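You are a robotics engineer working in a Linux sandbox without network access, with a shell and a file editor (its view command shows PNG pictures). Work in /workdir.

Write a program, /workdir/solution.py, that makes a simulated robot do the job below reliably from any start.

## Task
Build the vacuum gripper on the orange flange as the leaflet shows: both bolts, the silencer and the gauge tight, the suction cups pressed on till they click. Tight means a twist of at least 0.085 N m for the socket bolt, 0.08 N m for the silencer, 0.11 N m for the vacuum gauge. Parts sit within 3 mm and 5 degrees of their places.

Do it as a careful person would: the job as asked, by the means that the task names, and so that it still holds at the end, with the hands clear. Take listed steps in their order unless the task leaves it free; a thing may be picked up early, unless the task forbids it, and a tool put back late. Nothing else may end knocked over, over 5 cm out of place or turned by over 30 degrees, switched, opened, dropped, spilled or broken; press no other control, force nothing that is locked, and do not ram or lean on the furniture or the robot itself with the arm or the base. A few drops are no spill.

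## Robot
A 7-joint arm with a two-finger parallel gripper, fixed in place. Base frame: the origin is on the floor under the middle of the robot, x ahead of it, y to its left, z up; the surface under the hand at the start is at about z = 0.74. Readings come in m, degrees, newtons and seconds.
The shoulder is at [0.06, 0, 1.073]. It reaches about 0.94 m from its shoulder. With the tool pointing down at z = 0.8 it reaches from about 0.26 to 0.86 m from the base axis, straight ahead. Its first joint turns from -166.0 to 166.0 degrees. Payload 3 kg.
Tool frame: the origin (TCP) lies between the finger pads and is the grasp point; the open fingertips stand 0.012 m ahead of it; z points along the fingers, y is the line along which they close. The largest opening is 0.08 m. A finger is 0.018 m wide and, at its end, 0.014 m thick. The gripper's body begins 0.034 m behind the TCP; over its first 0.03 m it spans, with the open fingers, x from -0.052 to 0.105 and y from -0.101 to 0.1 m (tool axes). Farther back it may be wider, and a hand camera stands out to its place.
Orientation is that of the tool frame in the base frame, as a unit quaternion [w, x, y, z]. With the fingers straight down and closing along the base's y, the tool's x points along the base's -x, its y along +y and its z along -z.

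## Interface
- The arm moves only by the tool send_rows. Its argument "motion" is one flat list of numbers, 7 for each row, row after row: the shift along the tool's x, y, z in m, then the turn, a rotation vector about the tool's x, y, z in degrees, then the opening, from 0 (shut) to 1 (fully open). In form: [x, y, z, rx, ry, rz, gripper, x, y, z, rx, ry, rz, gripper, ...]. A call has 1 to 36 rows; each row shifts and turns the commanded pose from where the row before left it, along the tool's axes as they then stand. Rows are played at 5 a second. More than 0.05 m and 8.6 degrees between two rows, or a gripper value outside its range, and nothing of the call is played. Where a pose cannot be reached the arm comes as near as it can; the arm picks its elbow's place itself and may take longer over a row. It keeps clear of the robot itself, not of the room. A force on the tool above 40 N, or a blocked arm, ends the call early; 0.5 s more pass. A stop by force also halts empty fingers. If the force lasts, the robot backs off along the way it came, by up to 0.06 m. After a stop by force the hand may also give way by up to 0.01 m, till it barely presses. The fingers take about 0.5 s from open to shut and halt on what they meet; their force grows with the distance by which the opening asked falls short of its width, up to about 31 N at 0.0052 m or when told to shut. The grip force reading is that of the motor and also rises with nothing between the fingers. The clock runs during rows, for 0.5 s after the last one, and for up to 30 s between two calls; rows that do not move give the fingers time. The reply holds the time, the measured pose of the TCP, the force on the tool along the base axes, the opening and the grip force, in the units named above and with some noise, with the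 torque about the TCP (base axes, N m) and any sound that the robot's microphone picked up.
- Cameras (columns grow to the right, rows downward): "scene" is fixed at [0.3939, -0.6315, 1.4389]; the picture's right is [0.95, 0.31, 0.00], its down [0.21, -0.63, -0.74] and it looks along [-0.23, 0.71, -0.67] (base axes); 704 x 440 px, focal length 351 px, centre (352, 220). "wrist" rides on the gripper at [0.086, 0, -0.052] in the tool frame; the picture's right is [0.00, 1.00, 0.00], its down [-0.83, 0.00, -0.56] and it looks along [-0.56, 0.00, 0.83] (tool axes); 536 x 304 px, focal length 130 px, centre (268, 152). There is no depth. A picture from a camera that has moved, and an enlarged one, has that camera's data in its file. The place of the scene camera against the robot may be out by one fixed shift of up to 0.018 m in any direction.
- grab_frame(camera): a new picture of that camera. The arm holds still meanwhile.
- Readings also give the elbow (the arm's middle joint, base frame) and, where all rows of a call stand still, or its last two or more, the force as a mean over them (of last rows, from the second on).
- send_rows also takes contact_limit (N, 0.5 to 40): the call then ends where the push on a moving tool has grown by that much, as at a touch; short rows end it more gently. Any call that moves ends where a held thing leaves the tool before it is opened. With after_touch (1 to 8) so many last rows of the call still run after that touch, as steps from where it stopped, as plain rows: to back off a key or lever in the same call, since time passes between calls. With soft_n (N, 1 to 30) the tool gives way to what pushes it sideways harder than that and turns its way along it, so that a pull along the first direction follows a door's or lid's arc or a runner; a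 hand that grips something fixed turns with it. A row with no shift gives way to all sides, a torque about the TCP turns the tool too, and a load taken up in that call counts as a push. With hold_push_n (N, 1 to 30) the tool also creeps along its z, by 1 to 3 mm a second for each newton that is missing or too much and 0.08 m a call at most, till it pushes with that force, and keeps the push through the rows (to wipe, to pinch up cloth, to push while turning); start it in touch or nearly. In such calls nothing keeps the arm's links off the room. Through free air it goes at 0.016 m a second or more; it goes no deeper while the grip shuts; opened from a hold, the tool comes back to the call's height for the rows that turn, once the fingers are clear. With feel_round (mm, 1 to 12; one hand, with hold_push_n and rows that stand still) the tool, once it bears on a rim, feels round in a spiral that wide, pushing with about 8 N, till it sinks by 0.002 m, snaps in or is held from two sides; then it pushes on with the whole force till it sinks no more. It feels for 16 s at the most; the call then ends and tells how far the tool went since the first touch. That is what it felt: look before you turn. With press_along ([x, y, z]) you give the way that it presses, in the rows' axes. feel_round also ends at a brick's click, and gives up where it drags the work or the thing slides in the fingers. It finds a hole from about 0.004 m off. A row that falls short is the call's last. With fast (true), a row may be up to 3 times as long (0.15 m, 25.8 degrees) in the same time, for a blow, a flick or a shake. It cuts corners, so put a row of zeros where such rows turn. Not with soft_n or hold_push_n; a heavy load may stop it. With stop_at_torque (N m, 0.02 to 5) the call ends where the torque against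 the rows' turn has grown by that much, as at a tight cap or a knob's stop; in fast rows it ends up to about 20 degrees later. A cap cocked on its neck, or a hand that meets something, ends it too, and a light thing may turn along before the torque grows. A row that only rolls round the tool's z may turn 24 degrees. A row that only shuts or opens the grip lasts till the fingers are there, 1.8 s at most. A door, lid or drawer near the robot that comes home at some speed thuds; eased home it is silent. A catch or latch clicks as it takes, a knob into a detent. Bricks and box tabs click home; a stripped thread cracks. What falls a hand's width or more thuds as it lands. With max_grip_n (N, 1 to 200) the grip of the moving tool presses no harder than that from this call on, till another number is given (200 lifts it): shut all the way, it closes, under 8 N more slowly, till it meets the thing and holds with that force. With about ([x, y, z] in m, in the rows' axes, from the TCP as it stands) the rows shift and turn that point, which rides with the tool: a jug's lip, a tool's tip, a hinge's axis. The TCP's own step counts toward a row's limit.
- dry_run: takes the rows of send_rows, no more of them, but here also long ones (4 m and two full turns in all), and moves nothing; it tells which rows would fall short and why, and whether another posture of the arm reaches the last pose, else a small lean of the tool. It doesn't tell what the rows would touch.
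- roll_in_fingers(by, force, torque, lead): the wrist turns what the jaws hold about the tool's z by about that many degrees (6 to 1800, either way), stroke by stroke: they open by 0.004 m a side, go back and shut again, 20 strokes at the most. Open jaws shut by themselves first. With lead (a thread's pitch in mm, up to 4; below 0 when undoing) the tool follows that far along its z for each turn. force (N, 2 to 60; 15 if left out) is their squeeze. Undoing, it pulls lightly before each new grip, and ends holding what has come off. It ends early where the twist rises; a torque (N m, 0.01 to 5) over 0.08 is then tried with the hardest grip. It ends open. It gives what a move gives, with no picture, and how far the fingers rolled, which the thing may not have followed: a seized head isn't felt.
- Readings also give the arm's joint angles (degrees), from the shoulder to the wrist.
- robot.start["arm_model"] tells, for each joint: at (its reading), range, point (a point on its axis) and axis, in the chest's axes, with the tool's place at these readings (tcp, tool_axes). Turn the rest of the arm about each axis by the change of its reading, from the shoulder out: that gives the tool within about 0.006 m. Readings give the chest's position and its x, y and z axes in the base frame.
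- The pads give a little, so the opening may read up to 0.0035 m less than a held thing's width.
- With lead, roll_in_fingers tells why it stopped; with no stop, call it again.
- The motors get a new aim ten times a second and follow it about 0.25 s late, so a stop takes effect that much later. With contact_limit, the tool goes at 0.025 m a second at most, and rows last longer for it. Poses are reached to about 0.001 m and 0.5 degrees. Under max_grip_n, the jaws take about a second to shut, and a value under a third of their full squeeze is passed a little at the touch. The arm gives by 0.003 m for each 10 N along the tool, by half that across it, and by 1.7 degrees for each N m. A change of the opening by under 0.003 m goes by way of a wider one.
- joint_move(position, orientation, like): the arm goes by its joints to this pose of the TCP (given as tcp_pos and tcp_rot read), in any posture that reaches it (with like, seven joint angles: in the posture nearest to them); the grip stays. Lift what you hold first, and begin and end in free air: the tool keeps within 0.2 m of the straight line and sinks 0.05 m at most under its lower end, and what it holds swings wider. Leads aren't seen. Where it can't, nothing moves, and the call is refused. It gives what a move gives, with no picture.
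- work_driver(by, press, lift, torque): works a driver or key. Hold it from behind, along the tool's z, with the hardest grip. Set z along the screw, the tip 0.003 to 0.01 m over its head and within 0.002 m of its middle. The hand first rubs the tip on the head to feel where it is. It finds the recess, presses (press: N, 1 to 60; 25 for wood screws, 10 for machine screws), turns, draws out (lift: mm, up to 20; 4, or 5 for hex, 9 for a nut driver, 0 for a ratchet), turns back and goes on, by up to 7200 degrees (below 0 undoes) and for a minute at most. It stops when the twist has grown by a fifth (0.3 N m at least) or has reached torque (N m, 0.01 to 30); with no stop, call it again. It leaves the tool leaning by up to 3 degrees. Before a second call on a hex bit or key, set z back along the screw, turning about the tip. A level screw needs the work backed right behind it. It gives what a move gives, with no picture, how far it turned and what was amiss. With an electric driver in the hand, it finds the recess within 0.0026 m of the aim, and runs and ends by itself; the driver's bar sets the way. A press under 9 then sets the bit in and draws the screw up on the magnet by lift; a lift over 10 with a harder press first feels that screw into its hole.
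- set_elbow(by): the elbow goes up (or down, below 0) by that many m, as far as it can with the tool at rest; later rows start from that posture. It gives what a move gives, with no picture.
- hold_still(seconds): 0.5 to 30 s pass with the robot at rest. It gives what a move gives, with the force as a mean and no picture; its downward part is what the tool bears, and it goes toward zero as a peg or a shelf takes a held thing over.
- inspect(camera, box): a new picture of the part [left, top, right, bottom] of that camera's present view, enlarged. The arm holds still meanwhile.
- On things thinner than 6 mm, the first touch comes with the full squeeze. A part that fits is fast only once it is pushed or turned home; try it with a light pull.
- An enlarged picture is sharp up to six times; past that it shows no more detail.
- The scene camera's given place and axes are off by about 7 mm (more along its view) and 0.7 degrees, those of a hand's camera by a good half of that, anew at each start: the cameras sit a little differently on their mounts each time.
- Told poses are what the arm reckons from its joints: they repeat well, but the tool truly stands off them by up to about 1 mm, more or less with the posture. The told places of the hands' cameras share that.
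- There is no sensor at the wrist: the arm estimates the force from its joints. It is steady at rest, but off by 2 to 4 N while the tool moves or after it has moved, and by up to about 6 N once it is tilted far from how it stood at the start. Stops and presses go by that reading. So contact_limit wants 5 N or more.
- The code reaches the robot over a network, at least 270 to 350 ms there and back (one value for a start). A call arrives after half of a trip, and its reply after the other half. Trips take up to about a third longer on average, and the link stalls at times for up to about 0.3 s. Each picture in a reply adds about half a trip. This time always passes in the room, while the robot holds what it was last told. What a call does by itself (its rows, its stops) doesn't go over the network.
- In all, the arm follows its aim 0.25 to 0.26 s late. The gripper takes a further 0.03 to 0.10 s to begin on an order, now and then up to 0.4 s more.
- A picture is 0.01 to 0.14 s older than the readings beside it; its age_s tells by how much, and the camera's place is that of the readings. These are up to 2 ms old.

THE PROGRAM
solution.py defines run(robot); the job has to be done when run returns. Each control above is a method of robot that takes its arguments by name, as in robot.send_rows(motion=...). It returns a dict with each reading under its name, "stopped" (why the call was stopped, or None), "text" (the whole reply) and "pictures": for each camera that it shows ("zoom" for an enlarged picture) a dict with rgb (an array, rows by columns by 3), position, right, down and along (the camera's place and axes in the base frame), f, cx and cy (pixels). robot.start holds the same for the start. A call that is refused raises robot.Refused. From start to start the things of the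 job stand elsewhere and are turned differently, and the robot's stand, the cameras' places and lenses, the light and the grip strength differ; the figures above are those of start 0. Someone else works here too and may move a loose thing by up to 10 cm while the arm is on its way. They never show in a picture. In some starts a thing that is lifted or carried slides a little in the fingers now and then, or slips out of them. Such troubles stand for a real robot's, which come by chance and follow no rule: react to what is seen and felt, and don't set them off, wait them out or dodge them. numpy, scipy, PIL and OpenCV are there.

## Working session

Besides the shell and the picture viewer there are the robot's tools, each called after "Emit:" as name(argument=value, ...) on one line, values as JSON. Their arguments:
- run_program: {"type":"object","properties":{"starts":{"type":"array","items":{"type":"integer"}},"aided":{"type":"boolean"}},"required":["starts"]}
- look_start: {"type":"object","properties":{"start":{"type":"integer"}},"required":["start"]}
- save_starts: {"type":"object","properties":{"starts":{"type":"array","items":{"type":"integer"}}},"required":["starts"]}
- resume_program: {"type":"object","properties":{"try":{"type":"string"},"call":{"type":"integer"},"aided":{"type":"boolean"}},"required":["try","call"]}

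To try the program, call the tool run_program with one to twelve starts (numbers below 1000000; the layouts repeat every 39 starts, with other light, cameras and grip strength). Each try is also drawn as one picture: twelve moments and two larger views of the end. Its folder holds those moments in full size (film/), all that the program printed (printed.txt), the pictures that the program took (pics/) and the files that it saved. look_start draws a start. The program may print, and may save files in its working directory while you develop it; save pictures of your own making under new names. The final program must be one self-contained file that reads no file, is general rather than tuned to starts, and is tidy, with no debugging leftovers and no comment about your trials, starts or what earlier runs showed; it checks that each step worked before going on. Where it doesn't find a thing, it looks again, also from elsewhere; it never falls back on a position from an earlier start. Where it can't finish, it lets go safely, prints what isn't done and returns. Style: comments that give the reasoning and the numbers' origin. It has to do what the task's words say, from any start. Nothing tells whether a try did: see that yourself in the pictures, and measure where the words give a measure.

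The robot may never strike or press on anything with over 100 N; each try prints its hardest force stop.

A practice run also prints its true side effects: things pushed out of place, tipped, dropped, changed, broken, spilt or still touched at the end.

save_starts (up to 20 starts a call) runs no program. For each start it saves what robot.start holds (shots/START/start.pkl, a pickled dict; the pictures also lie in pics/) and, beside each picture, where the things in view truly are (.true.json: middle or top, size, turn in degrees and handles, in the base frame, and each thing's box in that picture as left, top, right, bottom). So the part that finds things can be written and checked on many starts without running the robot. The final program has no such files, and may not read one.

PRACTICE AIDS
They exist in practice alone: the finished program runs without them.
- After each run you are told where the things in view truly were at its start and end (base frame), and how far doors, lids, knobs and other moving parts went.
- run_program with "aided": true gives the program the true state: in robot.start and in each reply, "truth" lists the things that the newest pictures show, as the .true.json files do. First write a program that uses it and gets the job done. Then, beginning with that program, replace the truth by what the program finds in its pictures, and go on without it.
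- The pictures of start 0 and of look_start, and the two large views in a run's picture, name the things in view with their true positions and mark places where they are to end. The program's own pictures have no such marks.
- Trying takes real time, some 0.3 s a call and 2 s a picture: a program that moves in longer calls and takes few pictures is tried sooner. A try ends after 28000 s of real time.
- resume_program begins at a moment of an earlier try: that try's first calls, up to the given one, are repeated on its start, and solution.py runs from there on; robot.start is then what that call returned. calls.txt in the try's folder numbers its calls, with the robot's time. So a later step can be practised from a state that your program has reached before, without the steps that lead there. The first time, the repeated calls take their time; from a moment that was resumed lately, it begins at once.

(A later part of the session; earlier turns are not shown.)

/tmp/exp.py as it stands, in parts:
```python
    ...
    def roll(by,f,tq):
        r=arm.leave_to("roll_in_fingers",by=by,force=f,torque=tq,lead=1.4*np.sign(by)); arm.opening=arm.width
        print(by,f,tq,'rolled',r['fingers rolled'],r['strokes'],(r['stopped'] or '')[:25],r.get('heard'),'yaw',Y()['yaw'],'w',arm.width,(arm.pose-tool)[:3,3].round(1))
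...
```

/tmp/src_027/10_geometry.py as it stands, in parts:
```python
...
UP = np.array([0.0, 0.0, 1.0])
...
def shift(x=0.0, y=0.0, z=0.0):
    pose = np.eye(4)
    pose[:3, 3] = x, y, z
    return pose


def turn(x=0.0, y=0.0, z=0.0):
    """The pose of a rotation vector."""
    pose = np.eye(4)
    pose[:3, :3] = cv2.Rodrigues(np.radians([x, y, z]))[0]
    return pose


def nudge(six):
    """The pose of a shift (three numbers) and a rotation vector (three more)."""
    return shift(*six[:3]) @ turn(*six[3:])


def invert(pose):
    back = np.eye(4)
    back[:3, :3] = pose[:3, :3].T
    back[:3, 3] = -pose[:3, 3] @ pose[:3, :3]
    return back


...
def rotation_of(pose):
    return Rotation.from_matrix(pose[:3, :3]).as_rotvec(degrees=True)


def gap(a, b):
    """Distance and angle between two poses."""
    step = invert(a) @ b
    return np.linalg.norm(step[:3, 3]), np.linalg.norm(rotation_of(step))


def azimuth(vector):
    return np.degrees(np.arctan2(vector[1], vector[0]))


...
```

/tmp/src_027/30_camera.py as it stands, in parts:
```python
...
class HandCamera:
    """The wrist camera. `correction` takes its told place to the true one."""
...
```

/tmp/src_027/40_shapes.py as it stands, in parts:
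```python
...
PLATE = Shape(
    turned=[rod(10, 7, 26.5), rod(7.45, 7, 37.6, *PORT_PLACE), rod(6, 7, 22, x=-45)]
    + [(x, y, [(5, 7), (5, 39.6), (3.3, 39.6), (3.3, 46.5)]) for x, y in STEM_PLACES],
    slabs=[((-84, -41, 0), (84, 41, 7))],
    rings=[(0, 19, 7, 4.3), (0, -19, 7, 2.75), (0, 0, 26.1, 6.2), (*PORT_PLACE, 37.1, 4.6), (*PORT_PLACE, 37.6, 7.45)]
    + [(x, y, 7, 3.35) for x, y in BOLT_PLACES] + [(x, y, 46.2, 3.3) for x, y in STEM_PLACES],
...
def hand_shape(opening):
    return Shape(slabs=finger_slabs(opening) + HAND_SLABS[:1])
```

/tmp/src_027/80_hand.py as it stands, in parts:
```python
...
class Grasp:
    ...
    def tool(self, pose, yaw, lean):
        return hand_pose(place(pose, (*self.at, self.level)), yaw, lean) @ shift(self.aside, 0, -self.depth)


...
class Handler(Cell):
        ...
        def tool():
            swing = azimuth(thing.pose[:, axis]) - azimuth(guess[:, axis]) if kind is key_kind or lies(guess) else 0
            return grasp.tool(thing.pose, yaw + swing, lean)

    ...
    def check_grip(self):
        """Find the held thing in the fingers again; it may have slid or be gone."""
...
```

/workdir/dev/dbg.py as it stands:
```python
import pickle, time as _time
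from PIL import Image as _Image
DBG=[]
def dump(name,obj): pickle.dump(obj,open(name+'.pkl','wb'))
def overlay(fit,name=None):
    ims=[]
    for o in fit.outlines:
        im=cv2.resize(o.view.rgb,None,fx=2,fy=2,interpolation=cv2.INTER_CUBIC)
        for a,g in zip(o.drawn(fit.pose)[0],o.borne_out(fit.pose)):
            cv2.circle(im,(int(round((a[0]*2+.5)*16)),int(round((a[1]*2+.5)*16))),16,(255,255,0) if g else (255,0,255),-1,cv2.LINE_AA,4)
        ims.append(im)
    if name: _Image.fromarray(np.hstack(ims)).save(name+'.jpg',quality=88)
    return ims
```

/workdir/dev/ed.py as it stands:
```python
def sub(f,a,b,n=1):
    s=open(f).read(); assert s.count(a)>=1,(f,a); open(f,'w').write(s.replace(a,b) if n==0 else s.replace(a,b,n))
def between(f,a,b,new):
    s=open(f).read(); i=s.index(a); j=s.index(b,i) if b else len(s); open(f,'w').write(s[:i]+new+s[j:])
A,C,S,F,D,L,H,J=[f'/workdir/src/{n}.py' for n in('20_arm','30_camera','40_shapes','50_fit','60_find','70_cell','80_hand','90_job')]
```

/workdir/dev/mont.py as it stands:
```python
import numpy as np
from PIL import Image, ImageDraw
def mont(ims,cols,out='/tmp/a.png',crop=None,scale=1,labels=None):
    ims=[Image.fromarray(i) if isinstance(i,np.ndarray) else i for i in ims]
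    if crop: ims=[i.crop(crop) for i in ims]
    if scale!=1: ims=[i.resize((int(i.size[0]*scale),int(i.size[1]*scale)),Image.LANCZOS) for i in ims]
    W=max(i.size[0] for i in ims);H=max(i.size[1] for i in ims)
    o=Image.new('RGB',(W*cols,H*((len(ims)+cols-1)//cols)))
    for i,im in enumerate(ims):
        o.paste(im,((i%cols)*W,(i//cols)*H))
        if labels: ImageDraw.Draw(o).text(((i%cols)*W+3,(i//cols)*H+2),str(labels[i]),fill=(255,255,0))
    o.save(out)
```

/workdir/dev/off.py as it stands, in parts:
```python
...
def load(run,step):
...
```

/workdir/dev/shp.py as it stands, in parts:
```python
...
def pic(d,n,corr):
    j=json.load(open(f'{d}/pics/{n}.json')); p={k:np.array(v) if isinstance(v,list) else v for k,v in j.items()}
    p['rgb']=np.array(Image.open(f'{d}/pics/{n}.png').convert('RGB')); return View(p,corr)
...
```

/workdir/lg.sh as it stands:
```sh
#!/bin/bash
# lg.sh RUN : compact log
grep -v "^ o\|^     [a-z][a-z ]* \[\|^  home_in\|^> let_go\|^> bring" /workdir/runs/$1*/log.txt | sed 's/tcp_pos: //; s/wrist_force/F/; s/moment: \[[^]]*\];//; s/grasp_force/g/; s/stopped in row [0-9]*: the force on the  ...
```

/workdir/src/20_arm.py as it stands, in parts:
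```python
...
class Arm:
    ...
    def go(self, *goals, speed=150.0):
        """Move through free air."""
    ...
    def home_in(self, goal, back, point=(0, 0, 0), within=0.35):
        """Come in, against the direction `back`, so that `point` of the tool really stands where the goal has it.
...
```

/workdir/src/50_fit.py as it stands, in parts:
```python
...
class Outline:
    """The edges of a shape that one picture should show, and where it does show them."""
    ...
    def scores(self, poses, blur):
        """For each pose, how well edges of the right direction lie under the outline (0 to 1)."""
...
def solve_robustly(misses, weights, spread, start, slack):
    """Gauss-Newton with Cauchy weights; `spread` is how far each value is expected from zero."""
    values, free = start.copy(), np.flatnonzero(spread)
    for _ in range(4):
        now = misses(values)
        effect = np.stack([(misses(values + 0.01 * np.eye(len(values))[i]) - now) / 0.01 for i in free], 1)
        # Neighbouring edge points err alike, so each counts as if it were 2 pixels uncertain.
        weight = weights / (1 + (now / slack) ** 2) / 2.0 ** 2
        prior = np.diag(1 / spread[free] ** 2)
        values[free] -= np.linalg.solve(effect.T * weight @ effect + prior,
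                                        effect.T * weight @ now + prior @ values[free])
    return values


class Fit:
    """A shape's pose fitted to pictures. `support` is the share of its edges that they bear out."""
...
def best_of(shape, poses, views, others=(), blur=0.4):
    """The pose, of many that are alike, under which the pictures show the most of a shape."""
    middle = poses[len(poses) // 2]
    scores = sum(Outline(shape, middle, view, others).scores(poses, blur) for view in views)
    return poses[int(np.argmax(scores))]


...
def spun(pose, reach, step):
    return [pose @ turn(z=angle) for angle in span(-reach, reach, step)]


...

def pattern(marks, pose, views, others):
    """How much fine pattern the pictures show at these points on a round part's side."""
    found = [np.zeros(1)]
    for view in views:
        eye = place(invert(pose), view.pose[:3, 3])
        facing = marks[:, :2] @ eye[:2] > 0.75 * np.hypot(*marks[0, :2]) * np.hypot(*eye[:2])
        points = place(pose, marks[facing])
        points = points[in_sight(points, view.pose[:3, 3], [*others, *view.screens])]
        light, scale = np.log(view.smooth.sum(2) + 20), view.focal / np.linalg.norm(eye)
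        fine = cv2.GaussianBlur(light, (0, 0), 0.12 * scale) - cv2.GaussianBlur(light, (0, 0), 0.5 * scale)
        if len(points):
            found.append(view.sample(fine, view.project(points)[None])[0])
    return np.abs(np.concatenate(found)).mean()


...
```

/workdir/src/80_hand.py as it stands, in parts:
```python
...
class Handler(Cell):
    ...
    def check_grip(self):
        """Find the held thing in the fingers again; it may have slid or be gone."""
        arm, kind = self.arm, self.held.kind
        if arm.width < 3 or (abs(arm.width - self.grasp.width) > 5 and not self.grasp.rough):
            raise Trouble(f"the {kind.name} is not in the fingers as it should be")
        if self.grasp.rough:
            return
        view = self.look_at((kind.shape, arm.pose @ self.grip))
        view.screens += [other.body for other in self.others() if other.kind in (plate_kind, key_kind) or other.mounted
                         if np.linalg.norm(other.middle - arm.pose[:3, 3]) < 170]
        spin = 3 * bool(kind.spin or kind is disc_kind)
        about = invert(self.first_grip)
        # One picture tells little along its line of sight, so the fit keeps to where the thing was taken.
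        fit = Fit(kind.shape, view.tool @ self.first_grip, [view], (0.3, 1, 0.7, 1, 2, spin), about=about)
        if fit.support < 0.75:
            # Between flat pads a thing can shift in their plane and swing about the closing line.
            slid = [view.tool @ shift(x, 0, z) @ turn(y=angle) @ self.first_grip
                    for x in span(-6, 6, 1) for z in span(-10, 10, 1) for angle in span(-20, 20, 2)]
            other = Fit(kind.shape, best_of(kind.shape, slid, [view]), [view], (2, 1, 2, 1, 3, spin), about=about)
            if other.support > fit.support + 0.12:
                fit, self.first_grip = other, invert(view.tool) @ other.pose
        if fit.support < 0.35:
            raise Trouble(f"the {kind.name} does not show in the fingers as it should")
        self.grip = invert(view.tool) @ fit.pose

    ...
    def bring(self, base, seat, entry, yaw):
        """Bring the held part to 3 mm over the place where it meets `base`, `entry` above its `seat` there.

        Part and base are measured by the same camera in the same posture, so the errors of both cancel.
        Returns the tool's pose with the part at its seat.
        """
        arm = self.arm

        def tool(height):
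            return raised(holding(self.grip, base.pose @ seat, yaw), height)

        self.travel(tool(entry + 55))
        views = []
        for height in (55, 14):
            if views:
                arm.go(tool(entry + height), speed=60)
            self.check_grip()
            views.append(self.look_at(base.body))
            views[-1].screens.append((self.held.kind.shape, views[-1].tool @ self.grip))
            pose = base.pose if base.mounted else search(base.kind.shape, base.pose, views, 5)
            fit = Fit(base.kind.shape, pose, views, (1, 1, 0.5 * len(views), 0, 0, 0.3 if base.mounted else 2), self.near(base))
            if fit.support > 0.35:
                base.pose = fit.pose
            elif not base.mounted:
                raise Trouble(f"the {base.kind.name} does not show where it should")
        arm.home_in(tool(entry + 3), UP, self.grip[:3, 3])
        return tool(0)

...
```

View /tmp/a.png

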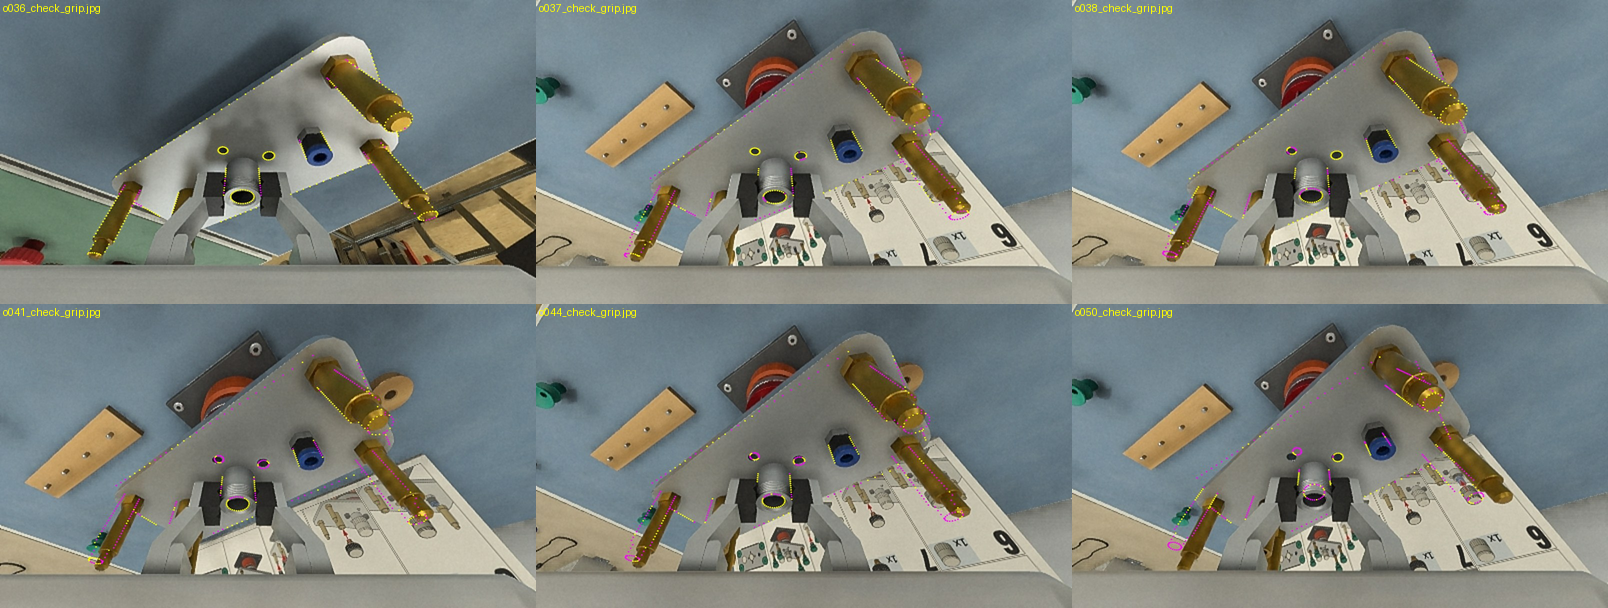

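```bash
cd /workdir; grep -v "^     [a-z][a-z ]* \[" runs/027_start17/log.txt | cut -c1-170 | sed -n '/==== 3/,/==== 4/p' | head -70; sed -n 105,150p runs/027_start4/calls.txt | tr '\n' ';'; ls runs/027_start4/pics | grep json | sed -n 30,75p | tr '\n' ' '
```

```text
==== 3 the gripper plate t=115 call=80 [ 37.  19.  14. 128.  -8.  33.  73.]
> pick gripper plate t=115 call=80 [242. 477. 762.] tilt 0 yaw -31 lean 0 depth 6
 o23 fit_resting PLATE 0.88 [-0.51 -0.31  0.52  0.    0.   -0.02]
 o24 fit_resting PLATE 0.87 [ 0.14  0.02  0.52  0.    0.   -0.02]
 o25 fit_resting PLATE 0.86 [-0.01  0.06  0.12  0.    0.    0.01]
  home_in [-0.3  -0.29  0.15] 4.7s
 o26 fit_resting PLATE 0.82 [-0.07  0.1   0.09  0.    0.    0.01]
 o27 check_grip PLATE 0.89 [-0.39 -0.23  0.15  0.02 -0.04 -2.05]
> bring flange t=136 call=92
 o28 check_grip PLATE 0.30 [ 0.03 -0.25 -0.15 -0.02  0.37 -0.63]
 o29 check_grip PLATE 0.41 [ 0.38 -0.43  0.13  0.07  0.83  0.06]
!! TROUBLE the gripper plate does not show in the fingers as it should ['mount', 'insert', 'bring', 'check_grip']
> recover  t=142 call=94
 o30 check_grip PLATE 0.32 [-0.08 -0.21 -0.32 -0.14  0.05 -1.15]
 o31 check_grip PLATE 0.41 [ 0.55 -0.34  0.61 -0.46  0.68 -0.35]
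!! TROUBLE the gripper plate does not show in the fingers as it should ['work', 'attempt', 'recover', 'check_grip']
> put_down  t=146 call=97
  t=158.5 send_rows {'contact_limit': 10} 
     tcp_pos: [0.1389, 0.604, 0.7665]; wrist_force: [-0.9, -1.9, -1.5]; moment: [0.23, -0.21, 0.1]; width: 0.0193; grasp_force: 24.8
> let_go  t=158 call=102
> survey t=163
> pick gripper plate t=180 call=127 [139. 604. 763.] tilt 0 yaw -87 lean 0 depth 6
 o33 fit_resting PLATE 0.92 [-0.51 -0.18  0.63  0.    0.    0.18]
 o34 fit_resting PLATE 0.92 [ 0.14 -0.16  0.63  0.    0.    0.18]
 o35 fit_resting PLATE 0.91 [-0.06 -0.01  0.03  0.    0.    0.01]
  home_in [ 0.4   0.15 -0.22] 2.5s
 o36 fit_resting PLATE 0.91 [-0.03 -0.03 -0.01  0.    0.   -0.01]
 o37 check_grip PLATE 0.88 [-0.02 -0.23  0.37 -0.01 -0.09 -0.4 ]
> bring flange t=205 call=137
 o38 check_grip PLATE 0.77 [ 0.03 -0.24  0.83 -0.04  0.29 -2.17]
 o39 bring FLANGE 0.91 [ 0.01 -0.11  0.    0.    0.   -0.02]
 o40 check_grip PLATE 0.48 [ 0.13 -0.68  0.69 -0.49  0.27 -1.75]
 o41 check_grip PLATE 0.60 [ 0.75 -0.31 -1.37  0.24  2.23 -2.34]
 o42 bring FLANGE 0.92 [0.03 0.04 0.04 0.   0.   0.02]
  home_in [-0.37 -0.11  0.12] 10.1s
  t=223.7 send_rows {'contact_limit': 14} STOP:stopped in row 7: the force on the tool changed by as much a
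     tcp_pos: [0.4031, 0.4242, 0.8396]; wrist_force: [-1.1, -0.6, -2.6]; moment: [0.16, -0.26, 0.13]; width: 0.0196; grasp_force: 24.8
> bring flange t=225 call=152
 o43 check_grip PLATE 0.66 [ 0.09  0.09 -0.03 -0.13  0.5  -1.61]
 o44 check_grip PLATE 0.85 [-1.67  0.05  1.08 -0.33  2.08 -2.21]
 o45 bring FLANGE 0.93 [-0.05  0.13 -0.05  0.    0.    0.01]
 o46 check_grip PLATE 0.38 [-0.04 -0.81  0.1  -0.17  0.06 -0.16]
 o47 check_grip PLATE 0.44 [ 0.32 -0.25 -0.84  0.67  1.77 -2.2 ]
 o48 bring FLANGE 0.91 [-0.03 -0.05 -0.04  0.    0.    0.04]
  home_in [-0.05  0.03 -0.32] 3.0s
  t=235.2 send_rows {'contact_limit': 14} STOP:stopped in row 5: the force on the tool changed by as much a
     tcp_pos: [0.4034, 0.4248, 0.8416]; wrist_force: [-0.6, -0.7, -2.1]; moment: [0.17, -0.26, 0.25]; width: 0.0193; grasp_force: 25.0
  t=247.9 send_rows {'hold_push_n': 14, 'feel_round': 3, 'press_along': [0.007773547955197188, 0.004416334442412798, 0.9999600331724671]} STOP:stopped in row 5: it sank a
     tcp_pos: [0.3968, 0.4251, 0.8379]; wrist_force: [-0.5, 1.3, -1.9]; mean force: [-1.28, -1.47, 4.89]; moment: [0.01, -0.18, 0.18]; width: 0.0193; grasp_force: 25.6; t
> bring flange t=250 call=162
 o49 check_grip PLATE 0.29 [ 0.01 -0.13  0.16  0.24  0.51 -0.32]
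 o50 check_grip PLATE 0.42 [ 0.15 -0.6  -1.19  0.4   2.18 -0.53]
 o51 bring FLANGE 0.87 [ 0.24 -0.06  0.01  0.    0.   -0.02]
 o52 check_grip PLATE 0.42 [ 0.02 -0.27 -0.25  0.39  1.25 -0.56]
 o53 check_grip PLATE 0.36 [ 0.3  -0.18 -0.45 -0.03  0.08  0.3 ]
 o54 bring FLANGE 0.86 [ 0.02  0.01 -0.09  0.    0.    0.01]
  home_in [ 0.08 -0.26 -0.32] 3.2s
  t=259.2 send_rows {'contact_limit': 14} STOP:stopped in row 5: the force on the tool changed by as much a
     tcp_pos: [0.4062, 0.425, 0.8411]; wrist_force: [-0.1, -2.0, -1.5]; moment: [0.14, -0.14, 0.12]; width: 0.0193; grasp_force: 24.8
  t=267.8 send_rows {'hold_push_n': 14, 'feel_round': 3, 'press_along': [-0.17492724786345304, -0.013543051558231217, 0.9844882141038607]} STOP:stopped in row 5: it sank 
     tcp_pos: [0.404, 0.4243, 0.8314]; wrist_force: [-0.2, -0.7, -3.0]; mean force: [-0.89, -1.52, 6.15]; moment: [-0.06, -0.11, 0.24]; width: 0.0193; grasp_force: 25.4; 
> let_go  t=268 call=171
 o55 height_over FLANGE 0.45 [-0.04  0.08 -0.05  0.    0.   -0.02]
 o56 height_over PLATE 0.85 [-0.13  0.04 -0.14  0.16 -0.23  0.  ]
 o57 height_over PLATE 0.86 [-0.13  0.04 -0.08  0.15 -0.22  0.  ]
  height gripper plate 13.66 want 14.0
==== 4 putting in bolt 1 t=271 call=175 [ 30.  20.  19. 122.   1.  46.  47.]
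105 182.2 s send_rows;106 183.2 s send_rows;107 185.0 s send_rows;108 187.0 s send_rows;109 197.0 s send_rows;110 197.2 s grab_frame;111 197.7 s inspect;112 199.5 s send_rows;113 199.8 s inspect;114 202.1 s send_rows;115 203.3 s send_rows;116 204.6 s send_rows;117 204.8 s inspect;118 206.6 s send_rows;119 208.4 s send_rows;120 208.7 s inspect;121 214.7 s send_rows;122 215.0 s inspect;123 216.1 s inspect;124 217.9 s send_rows;125 218.2 s inspect;126 219.4 s inspect;127 221.0 s send_rows;128 222.2 s send_rows;129 223.4 s send_rows;130 225.4 s send_rows;131 227.0 s send_rows;132 228.6 s send_rows;133 228.9 s inspect;134 230.0 s inspect;135 231.8 s send_rows;136 232.1 s inspect;137 233.3 s inspect;138 234.9 s send_rows;139 236.1 s send_rows;140 237.3 s send_rows;141 239.1 s send_rows;142 256.5 s send_rows;143 258.1 s send_rows;144 259.4 s hold_still;145 260.4 s send_rows;146 262.0 s send_rows;147 262.3 s inspect;148 265.0 s hold_still;149 266.9 s send_rows;150 267.1 s inspect;050_zoom.json 053_zoom.json 056_zoom.json 057_zoom.json 059_zoom.json 060_zoom.json 072_zoom.json 074_zoom.json 077_wrist.json 078_zoom.json 080_zoom.json 082_zoom.json 086_zoom.json 096_wrist.json 097_zoom.json 099_zoom.json 101_zoom.json 105_zoom.json 114_wrist.json 115_zoom.json 117_zoom.json 119_zoom.json 122_zoom.json 133_wrist.json 134_zoom.json 136_zoom.json 140_zoom.json 144_zoom.json 146_zoom.json 147_zoom.json 149_zoom.json 150_zoom.json 158_zoom.json 159_zoom.json 162_zoom.json 163_zoom.json 174_zoom.json 177_zoom.json 180_zoom.json 181_zoom.json 182_zoom.json 183_zoom.json 185_zoom.json 186_zoom.json 187_zoom.json 188_zoom.json 
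```

```bash
cd /workdir; cat > dev/t5.py <<'E'
exec(open('/workdir/dev/shp.py').read())
def views_of(run,lo,hi):
    d=f'/workdir/runs/{run}'; corr=pickle.load(open(d+'/state02.pkl','rb'))['corr']
    zs=sorted(int(f.split('/')[-1].split('_')[0]) for f in glob.glob(d+'/pics/*_zoom.json'))
    L=[l.split() for l in open(d+'/calls.txt') if 'inspect' in l]
    out=[]
    for z,l in zip(zs,L):
        if lo<=int(l[0])<=hi:
            v=pic(d,f'{z:03d}_zoom',corr); v.tool=v.told@invert(HandCamera.MOUNT); v.screens=[(hand_shape(19.5),v.tool)]; v.call=int(l[0]); v.t=float(l[1]); out.append(v)
    return out
def cem(shape,grip,view,spread,rng,n=600,rounds=((1.2,1),(0.8,.5),(0.5,.25),(.3,.12))):
    pass
if __name__=='__main__':
  for run,step,lo,hi,calls in (('027_start4',3,108,150,(120,122,125,133,136,147,150)),('027_start17',3,80,170,None)):
    vs=views_of(run,lo,hi); print([(v.call,v.t,v.focal.__round__()) for v in vs])
E
python3 dev/t5.py
```

```text
[(111, 197.7, 269), (113, 199.8, 219), (117, 204.8, 190), (120, 208.7, 190), (122, 215.0, 188), (123, 216.1, 433), (125, 218.2, 188), (126, 219.4, 344), (133, 228.9, 188), (134, 230.0, 435), (136, 232.1, 190), (137, 233.3, 350), (147, 262.3, 190), (150, 267.1, 189)]
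[(80, 116.1, 498), (83, 125.1, 256), (85, 127.2, 209), (89, 131.9, 180), (92, 135.9, 178), (94, 141.8, 180), (97, 146.7, 180), (107, 166.6, 347), (108, 167.0, 347), (109, 167.4, 347), (110, 167.9, 347), (114, 172.6, 347), (115, 173.0, 347), (116, 173.4, 347), (117, 173.8, 347), (119, 176.2, 347), (120, 176.7, 347), (121, 177.1, 347), (122, 177.5, 347), (124, 180.3, 347), (125, 180.8, 347), (126, 181.2, 347), (127, 181.6, 347), (130, 196.6, 268), (132, 198.6, 220), (134, 201.1, 191), (137, 204.9, 190), (139, 209.2, 188), (140, 209.7, 430), (142, 211.7, 187), (143, 213.0, 350), (154, 227.3, 188), (155, 228.6, 439), (157, 230.6, 184), (158, 231.8, 354), (164, 251.4, 184), (165, 252.6, 435), (167, 254.6, 171), (168, 255.9, 392)]
```

```bash
cd /workdir; cat > dev/t6.py <<'E'
__name__='x'
exec(open('/workdir/dev/t5.py').read())
QUIET[0]=True
Fit.__init__=_fit0
def hunt(shape, pose, view, spread, about):
    dice, outline = np.random.default_rng(0), Outline(shape, pose, view)
    pivot, back = pose @ about, invert(about)
    best = np.zeros((1, 6))
    for width, blur in ((1.0, 1.2), (0.4, 0.8), (0.2, 0.5), (0.1, 0.3)):
        cloud = best[dice.integers(len(best), size=2000)] + dice.normal(size=(2000, 6)) * spread * width
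        best = cloud[np.argsort(-outline.scores([pivot @ nudge(six) @ back for six in cloud], blur))[:30]]
    return pivot @ nudge(best[0]) @ back
def first(run,step,call,kind):
    c=load(run,step); t=[t for t in c.things if t.kind is kind][0]; return t.pose
ims=[]
for run,step,pc,calls in (('027_start4',3,117,(120,122,125,133,136,147,150)),('027_start17',3,89,(92,94,97)),('027_start17',3,134,(137,139,142,154,157,164,167))):
    vs={v.call:v for v in views_of(run,pc,calls[-1])}
    v=vs[pc]
    # find the grip in the pick's last picture by brute force over spin
    base=v.tool@shift(0,0,26)@turn(x=180)
    p=best_of(PLATE,spun(base,180,1),[v],blur=.8)
    cands=[Fit(PLATE,base@turn(z=a),[v],(2,2,2,0,0,3),reaches=(3,2,1,.5)) for a in range(0,360,6)]
    f=max(cands,key=lambda f:f.support); g0=invert(v.tool)@f.pose; print(run,'first',f.support,g0[:3,3],azimuth(g0[:,0]))
    g=g0
    for k in calls:
        v=vs[k]; t=time.time(); about=invert(g0)
        p=hunt(PLATE,v.tool@g,v,np.array((2,.3,3,.5,4,6)),invert(g))
        f=Fit(PLATE,p,[v],(1,1,1,1,2,3),about=invert(invert(v.tool)@p))
        g=invert(v.tool)@f.pose; d=g@invert(g0)
        print(k,f'{f.support:.2f}',d[:3,3],rotation_of(d),f'{time.time()-t:.1f}s'); ims.append(overlay(f)[0][::2,::2])
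mont([Image.fromarray(i) for i in ims[:9]],3)
E
python3 dev/t6.py
```

```text
Traceback (most recent call last):
  File "/workdir/dev/t6.py", line 3, in <module>
    QUIET[0]=True
    ^^^^^
NameError: name 'QUIET' is not defined
```

```bash
cd /workdir; sed -i 's/^__name__=.*//; s/^QUIET.*//' dev/t6.py; sed -i '/^if __name__/,$d' dev/t5.py; head -c 300 dev/off.py; grep -n "_fit0" dev/*.py | head; sed -i 's/^Fit.__init__=_fit0//' dev/t6.py; python3 dev/t6.py
```

```text
import pickle,glob,sys,time
sys.path[:0]=['/workdir/dev','/workdir']
from mont import mont
exec(''.join(open(f).read() for f in sorted(glob.glob('/workdir/src/*.py')))+open('/workdir/dev/dbg.py').read())
np.set_printoptions(suppress=True,linewidth=200,precision=2)
def mk(d,corr=None):
    v=View.__ndev/t6.py:4:Fit.__init__=_fit0
dev/x1.py:5:_fit0=Fit.__init__
dev/x1.py:7:    _fit0(self,shape,*a,**k)
027_start4 first 0.8956743002544529 [ 0.31  0.1  25.45] -125.67481482095309
120 0.89 [0.01 0.01 0.31] [ 0.02 -0.01 -0.51] 0.8s
122 0.87 [ 0.11 -0.08  1.18] [-0.05  0.07 -4.06] 0.7s
125 0.87 [ 0.08 -0.01  1.34] [-0.04  0.02 -5.  ] 0.7s
133 0.86 [ 0.03 -0.02  1.35] [-0.06  0.77 -5.63] 0.7s
136 0.88 [0.   0.01 1.4 ] [-0.08  0.7  -5.81] 0.8s
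147 0.89 [0.17 0.04 1.41] [ 0.14 -1.92 -9.67] 0.7s
150 0.86 [ 0.22 -0.    1.4 ] [ 0.18 -1.89 -9.67] 0.8s
027_start17 first 0.8496042216358839 [ 0.46 -0.72 25.58] -128.4001670529822
92 0.88 [-0.09  0.51  0.38] [-0.01 -0.32 -1.97] 0.8s
94 0.89 [-0.18  0.53  0.62] [-0.06 -0.18 -6.  ] 0.7s
97 0.90 [-0.16  0.52  0.59] [ 0.02 -0.14 -6.02] 0.7s
027_start17 first 0.8615384615384616 [ 0.2   0.17 25.62] -124.2094342149938
137 0.88 [-0.03 -0.38  0.31] [-0.06  0.04 -0.49] 0.8s
139 0.86 [-0.02 -0.39  1.07] [-0.1   0.07 -2.45] 0.7s
142 0.87 [-0.04 -0.4   1.49] [-0.03  0.09 -3.77] 0.8s
154 0.87 [ 0.   -0.39  1.64] [-0.08  0.49 -4.74] 0.7s
157 0.88 [ 0.01 -0.36  2.06] [ -0.11   0.64 -10.09] 0.7s
164 0.87 [ 0.89 -0.36  1.75] [  0.94 -11.1  -10.88] 0.8s
167 0.86 [ 0.95 -0.36  1.65] [  1.03 -11.13 -10.89] 0.7s
```

```bash
cd /workdir; cat > /tmp/e.py <<'E'
exec(open('/workdir/dev/ed.py').read())
sub(F,'''def pattern(''','''def hunt(shape, pose, view, spread, about):
    """Search in six ways at once: a cloud of poses is drawn ever more tightly round its best ones."""
    dice, outline = np.random.default_rng(0), Outline(shape, pose, view)
    pivot, back, best = pose @ about, invert(about), np.zeros((1, 6))
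    for width, blur in ((1.0, 1.2), (0.4, 0.8), (0.2, 0.5), (0.1, 0.3)):
        cloud = best[dice.integers(len(best), size=2000)] + dice.normal(size=(2000, 6)) * spread * width
        best = cloud[np.argsort(-outline.scores([pivot @ nudge(six) @ back for six in cloud], blur))[:30]]
    return pivot @ nudge(best[0]) @ back


def pattern(''')
between(H,'''        if fit.support < 0.75:
            # Between''','''        if fit.support < 0.35:''','''        if fit.support < 0.82:
            # Between flat pads a thing can shift in their plane, swing about the closing line and roll.
            slid = hunt(kind.shape, view.tool @ self.grip, view, np.array([2, 0.3, 3, 0.5, 6, 2 * spin]), invert(self.grip))
            other = Fit(kind.shape, slid, [view], (1, 0.5, 1, 1, 2, spin), about=invert(slid) @ view.tool)
            if other.support > fit.support + 0.1:
                fit, self.first_grip = other, invert(view.tool) @ other.pose
''')
sub(H,'''        arm.home_in(tool(entry + 3), UP, self.grip[:3, 3])
        return tool(0)''','''        for _ in range(4):
            aimed = self.grip
            arm.home_in(tool(entry + 3), UP, aimed[:3, 3])
            self.check_grip()
            far, angle = gap(aimed, self.grip)
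            if far < 0.8 and angle < 1.5:
                break
            arm.go(tool(entry + 10), speed=30)
        self.grip = aimed
        return tool(0)''')
E
python3 /tmp/e.py; ./lg.sh 027_start14 | sed -n '/==== 11/,$p' | head -30; ./lg.sh 027_start18 | sed -n '/==== 4/,$p' | head -40; grep -A18 "survey" runs/027_start18/log.txt | head -20
```

```text
==== 11 the vacuum gauge t=867 call=349 [ 26.  28.  12. 104.  -8.  49. -14.]
> pick vacuum gauge t=867 call=349 [721. 430. 754.] tilt 0 yaw 203 lean 0 depth 7
!! TROUBLE something on the bench has been moved ['mount', 'fetch', 'pick', 'close_on']
> recover  t=871 call=351
> survey t=877
!! TROUBLE no loose vacuum gauge is to be seen ['attempt', 'screw_on', 'mount', 'fetch']
> recover  t=924 call=404
> survey t=944
!! TROUBLE no loose vacuum gauge is to be seen ['attempt', 'screw_on', 'mount', 'fetch']
> recover  t=992 call=457
> survey t=1014
!! TROUBLE no loose vacuum gauge is to be seen ['attempt', 'screw_on', 'mount', 'fetch']
> recover  t=1062 call=510
> survey t=1084
!! TROUBLE no loose vacuum gauge is to be seen ['attempt', 'screw_on', 'mount', 'fetch']
> recover  t=1135 call=563
> survey t=1158
!! TROUBLE no loose vacuum gauge is to be seen ['attempt', 'screw_on', 'mount', 'fetch']
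END t= 1227.7
==== 4 putting in bolt 1 t=167 call=100 [29. 44. 14. 80. -5. 64. 38.]
> pick socket bolt t=167 call=100 [745. 444. 756.] tilt 0 yaw -7 lean 10 depth 7
  t=201.0 send_rows {'contact_limit': 8} 
     [0.5937, 0.4458, 0.8264]; F: [-0.2, -1.2, 1.7];  width: 0.0084; g: 44.0
  height socket bolt -16.27 want -15.0
==== 5 putting in bolt 2 t=205 call=124 [ 19.  42.  29.  91. -36.  56. -72.]
> make_room socket bolt t=205 call=124
!! TROUBLE the hand cannot get at the socket bolt ['attempt', 'set_bolt', 'mount', 'fetch']
> recover  t=205 call=124
> survey t=240
> make_room socket bolt t=257 call=147
!! TROUBLE the hand cannot get at the socket bolt ['attempt', 'set_bolt', 'mount', 'fetch']
> recover  t=257 call=147
> survey t=294
> make_room socket bolt t=343 call=200
!! TROUBLE the hand cannot get at the socket bolt ['attempt', 'set_bolt', 'mount', 'fetch']
> recover  t=343 call=200
> survey t=381
> make_room socket bolt t=434 call=254
!! TROUBLE the hand cannot get at the socket bolt ['attempt', 'set_bolt', 'mount', 'fetch']
> recover  t=434 call=254
> survey t=472
> make_room socket bolt t=526 call=308
!! TROUBLE the hand cannot get at the socket bolt ['attempt', 'set_bolt', 'mount', 'fetch']
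> recover  t=526 call=308
> survey t=565
> make_room socket bolt t=615 call=361
!! TROUBLE the hand cannot get at the socket bolt ['attempt', 'set_bolt', 'mount', 'fetch']
END t= 648.9
> survey t=23
     drilled block [741. 367. 751.] tilt 0 1.21
     hex key [771. 328. 793.] tilt 0 0.00
     peg board [682. 280. 749.] tilt 0 1.21
     gripper plate [402. 731. 763.] tilt 0 1.03
     adapter disc [424. 478. 747.] tilt 0 0.86
     gauge stand [544. 602. 745.] tilt 0 1.25
     suction cup [656. 514. 753.] tilt 0 1.14
     suction cup [770. 153. 753.] tilt 0 1.10
     suction cup [522. 325. 753.] tilt 0 1.04
     suction cup [605. 240. 753.] tilt 0 1.03
     vacuum gauge [468. 353. 753.] tilt 0 0.83
     silencer [800. 456. 754.] tilt 0 1.25
     ejector cartridge [820. 246. 758.] tilt 0 1.23
     socket bolt [745. 444. 756.] tilt 0 1.17
     socket bolt [838. 399. 756.] tilt 0 1.05
==== 2 the adapter disc t=45 call=35 [ 29.  40.  20.  69. -13.  73.   3.]
> pick adapter disc t=45 call=35 [424. 478. 747.] tilt 0 yaw -87 lean 0 depth 6
 o2 fit_resting DISC 0.72 [ 0.16 -0.1   0.21  0.    0.    2.25]
--
```

```bash
cd /workdir; ls runs/027_start18 | grep -v "^o0[0-9][0-9]_[fcbh]" | head -30; python3 -c "
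from PIL import Image
im=Image.open('runs/027_start18/o001_survey.jpg'); print(im.size); im.resize((im.size[0]*3//4,im.size[1]*3//4)).save('/tmp/a.png')"
```

```text
calls.txt
film
film.png
log.txt
o001_survey.jpg
o046_survey.jpg
o047_survey.jpg
o048_survey.jpg
o049_survey.jpg
o050_survey.jpg
pics
printed.txt
solution.py
state00.pkl
state01.pkl
state02.pkl
state03.pkl
state04.pkl
state05.pkl
(2144, 1216)
```

View /tmp/a.png

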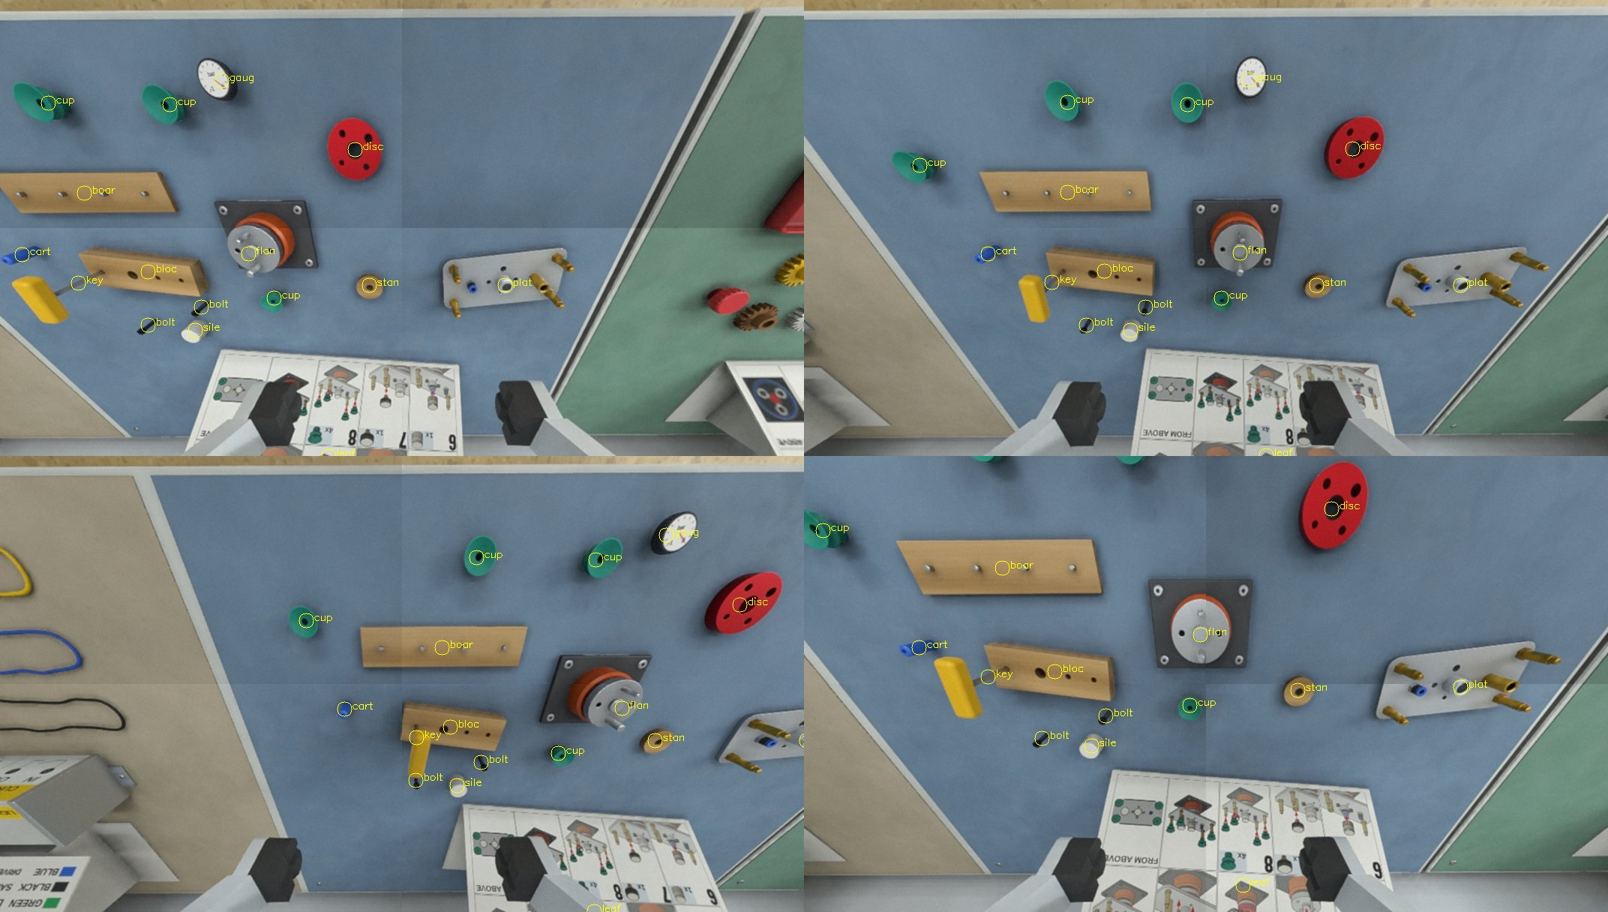

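```bash
cd /workdir; cat dev/t4.py; ls shots | wc -l; ls shots/0 shots/0/pics; python3 -c "
import json
for t in json.load(open('shots/18/pics/000_scene.true.json')): print(t)
" | cut -c1-330
```

```text
exec(open('/workdir/dev/off.py').read())
import copy
# random toppling of each kind in real saved states: how often is there a plan, and can it be parked?
rng=np.random.default_rng(int(sys.argv[1]) if len(sys.argv)>1 else 0)
runs=['026_start6','026_start7','026_start8','026_start10','026_start12','026_start15']
STEP={bolt_kind:4,cartridge_kind:9,silencer_kind:10,gauge_kind:11,cup_kind:12}
def simulate(c,kind,pose,yaws):
    trail=[]
    def pick(thing,plan):
        g,yaw,lean=plan; tool=g.tool(thing.pose,yaw,lean)
        c.route(c.arm.aim,backed(tool,60))
        c.held,c.grip,c.grasp,c.lean=thing,invert(tool)@thing.pose,g,lean; c.first_grip=c.grip
        c.arm.aim=c.arm.pose=raised(tool,35); c.arm.opening=c.arm.width=g.width
        trail.append(f"{thing.kind.name.split()[-1][:4]}{tilt_of(thing.pose):.0f}/{lean}{'R'*g.rough}")
    def put_down():
        opening=max(c.grasp.opening,GRASPS[c.held.kind].opening); tool=c.plan_parking(opening); c.route(c.arm.aim,raised(tool,35))
        t=c.held; p=tool@c.grip; c.held=None; c.arm.aim=c.arm.pose=raised(tool,50)
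        tl=tilt_of(p); rest=min(t.kind.rests,key=lambda r:abs(tilt_of(r)-tl)+(100 if 20<tl<160 and not lies(r) else 0))
        t.pose=shift(*place(p,t.kind.middle)[:2],BENCH)@turn(z=azimuth(p[:,2])-90)@rest
        trail.append(f'>{tl:.0f}')
    c.pick,c.put_down=pick,put_down
    try: c.fetch(kind,pose,yaws); trail.append('ok')
    except Trouble as e: trail.append('FAIL '+str(e))
    return trail
for kind,step in STEP.items():
  for rest in kind.rests[1:]:
    for k in range(4):
        run=runs[rng.integers(len(runs))]; c=load(run,step); t0=time.time()
        L=c.loose(kind); t=L[rng.integers(len(L))]
        for o in L:
            if o is not t: c.things.remove(o)
        for _ in range(100):
            a=rng.uniform(0,2*np.pi); p=shift(*(t.middle[:2]+rng.uniform(30,100)*np.array([np.cos(a),np.sin(a)])),BENCH)@turn(z=rng.uniform(0,360))@rest
            if cKDTree(c.obstacles(t)).query(place(p,kind.skin))[0].min()>8 and cKDTree(c.obstacles(t)[:,:2]).query(place(p,kind.skin)[:,:2])[0].min()>3: break
        t.pose=p; P=c.plate.pose
        seat={bolt_kind:(19,0,BOLT_RESTING),cartridge_kind:(0,0,7),silencer_kind:(0,0,SILENCER_RESTING),gauge_kind:(45,0,GAUGE_RESTING),cup_kind:(70,28,CUP_SEAT)}[kind]
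        yaws=azimuth(P[:,0])+span(-10,10,5) if kind is bolt_kind else ALL_ROUND
        r=np.linalg.norm((t.middle-c.arm.shoulder)[:2])
        print(run[4:],f'r={r:.0f}',*simulate(c,kind,P@shift(*seat),yaws),f'{time.time()-t0:.0f}s',flush=True)
39
shots/0:
pics
start.pkl

shots/0/pics:
000_scene.json
000_scene.png
000_scene.true.json
000_wrist.json
000_wrist.png
000_wrist.true.json
time_s
things
```

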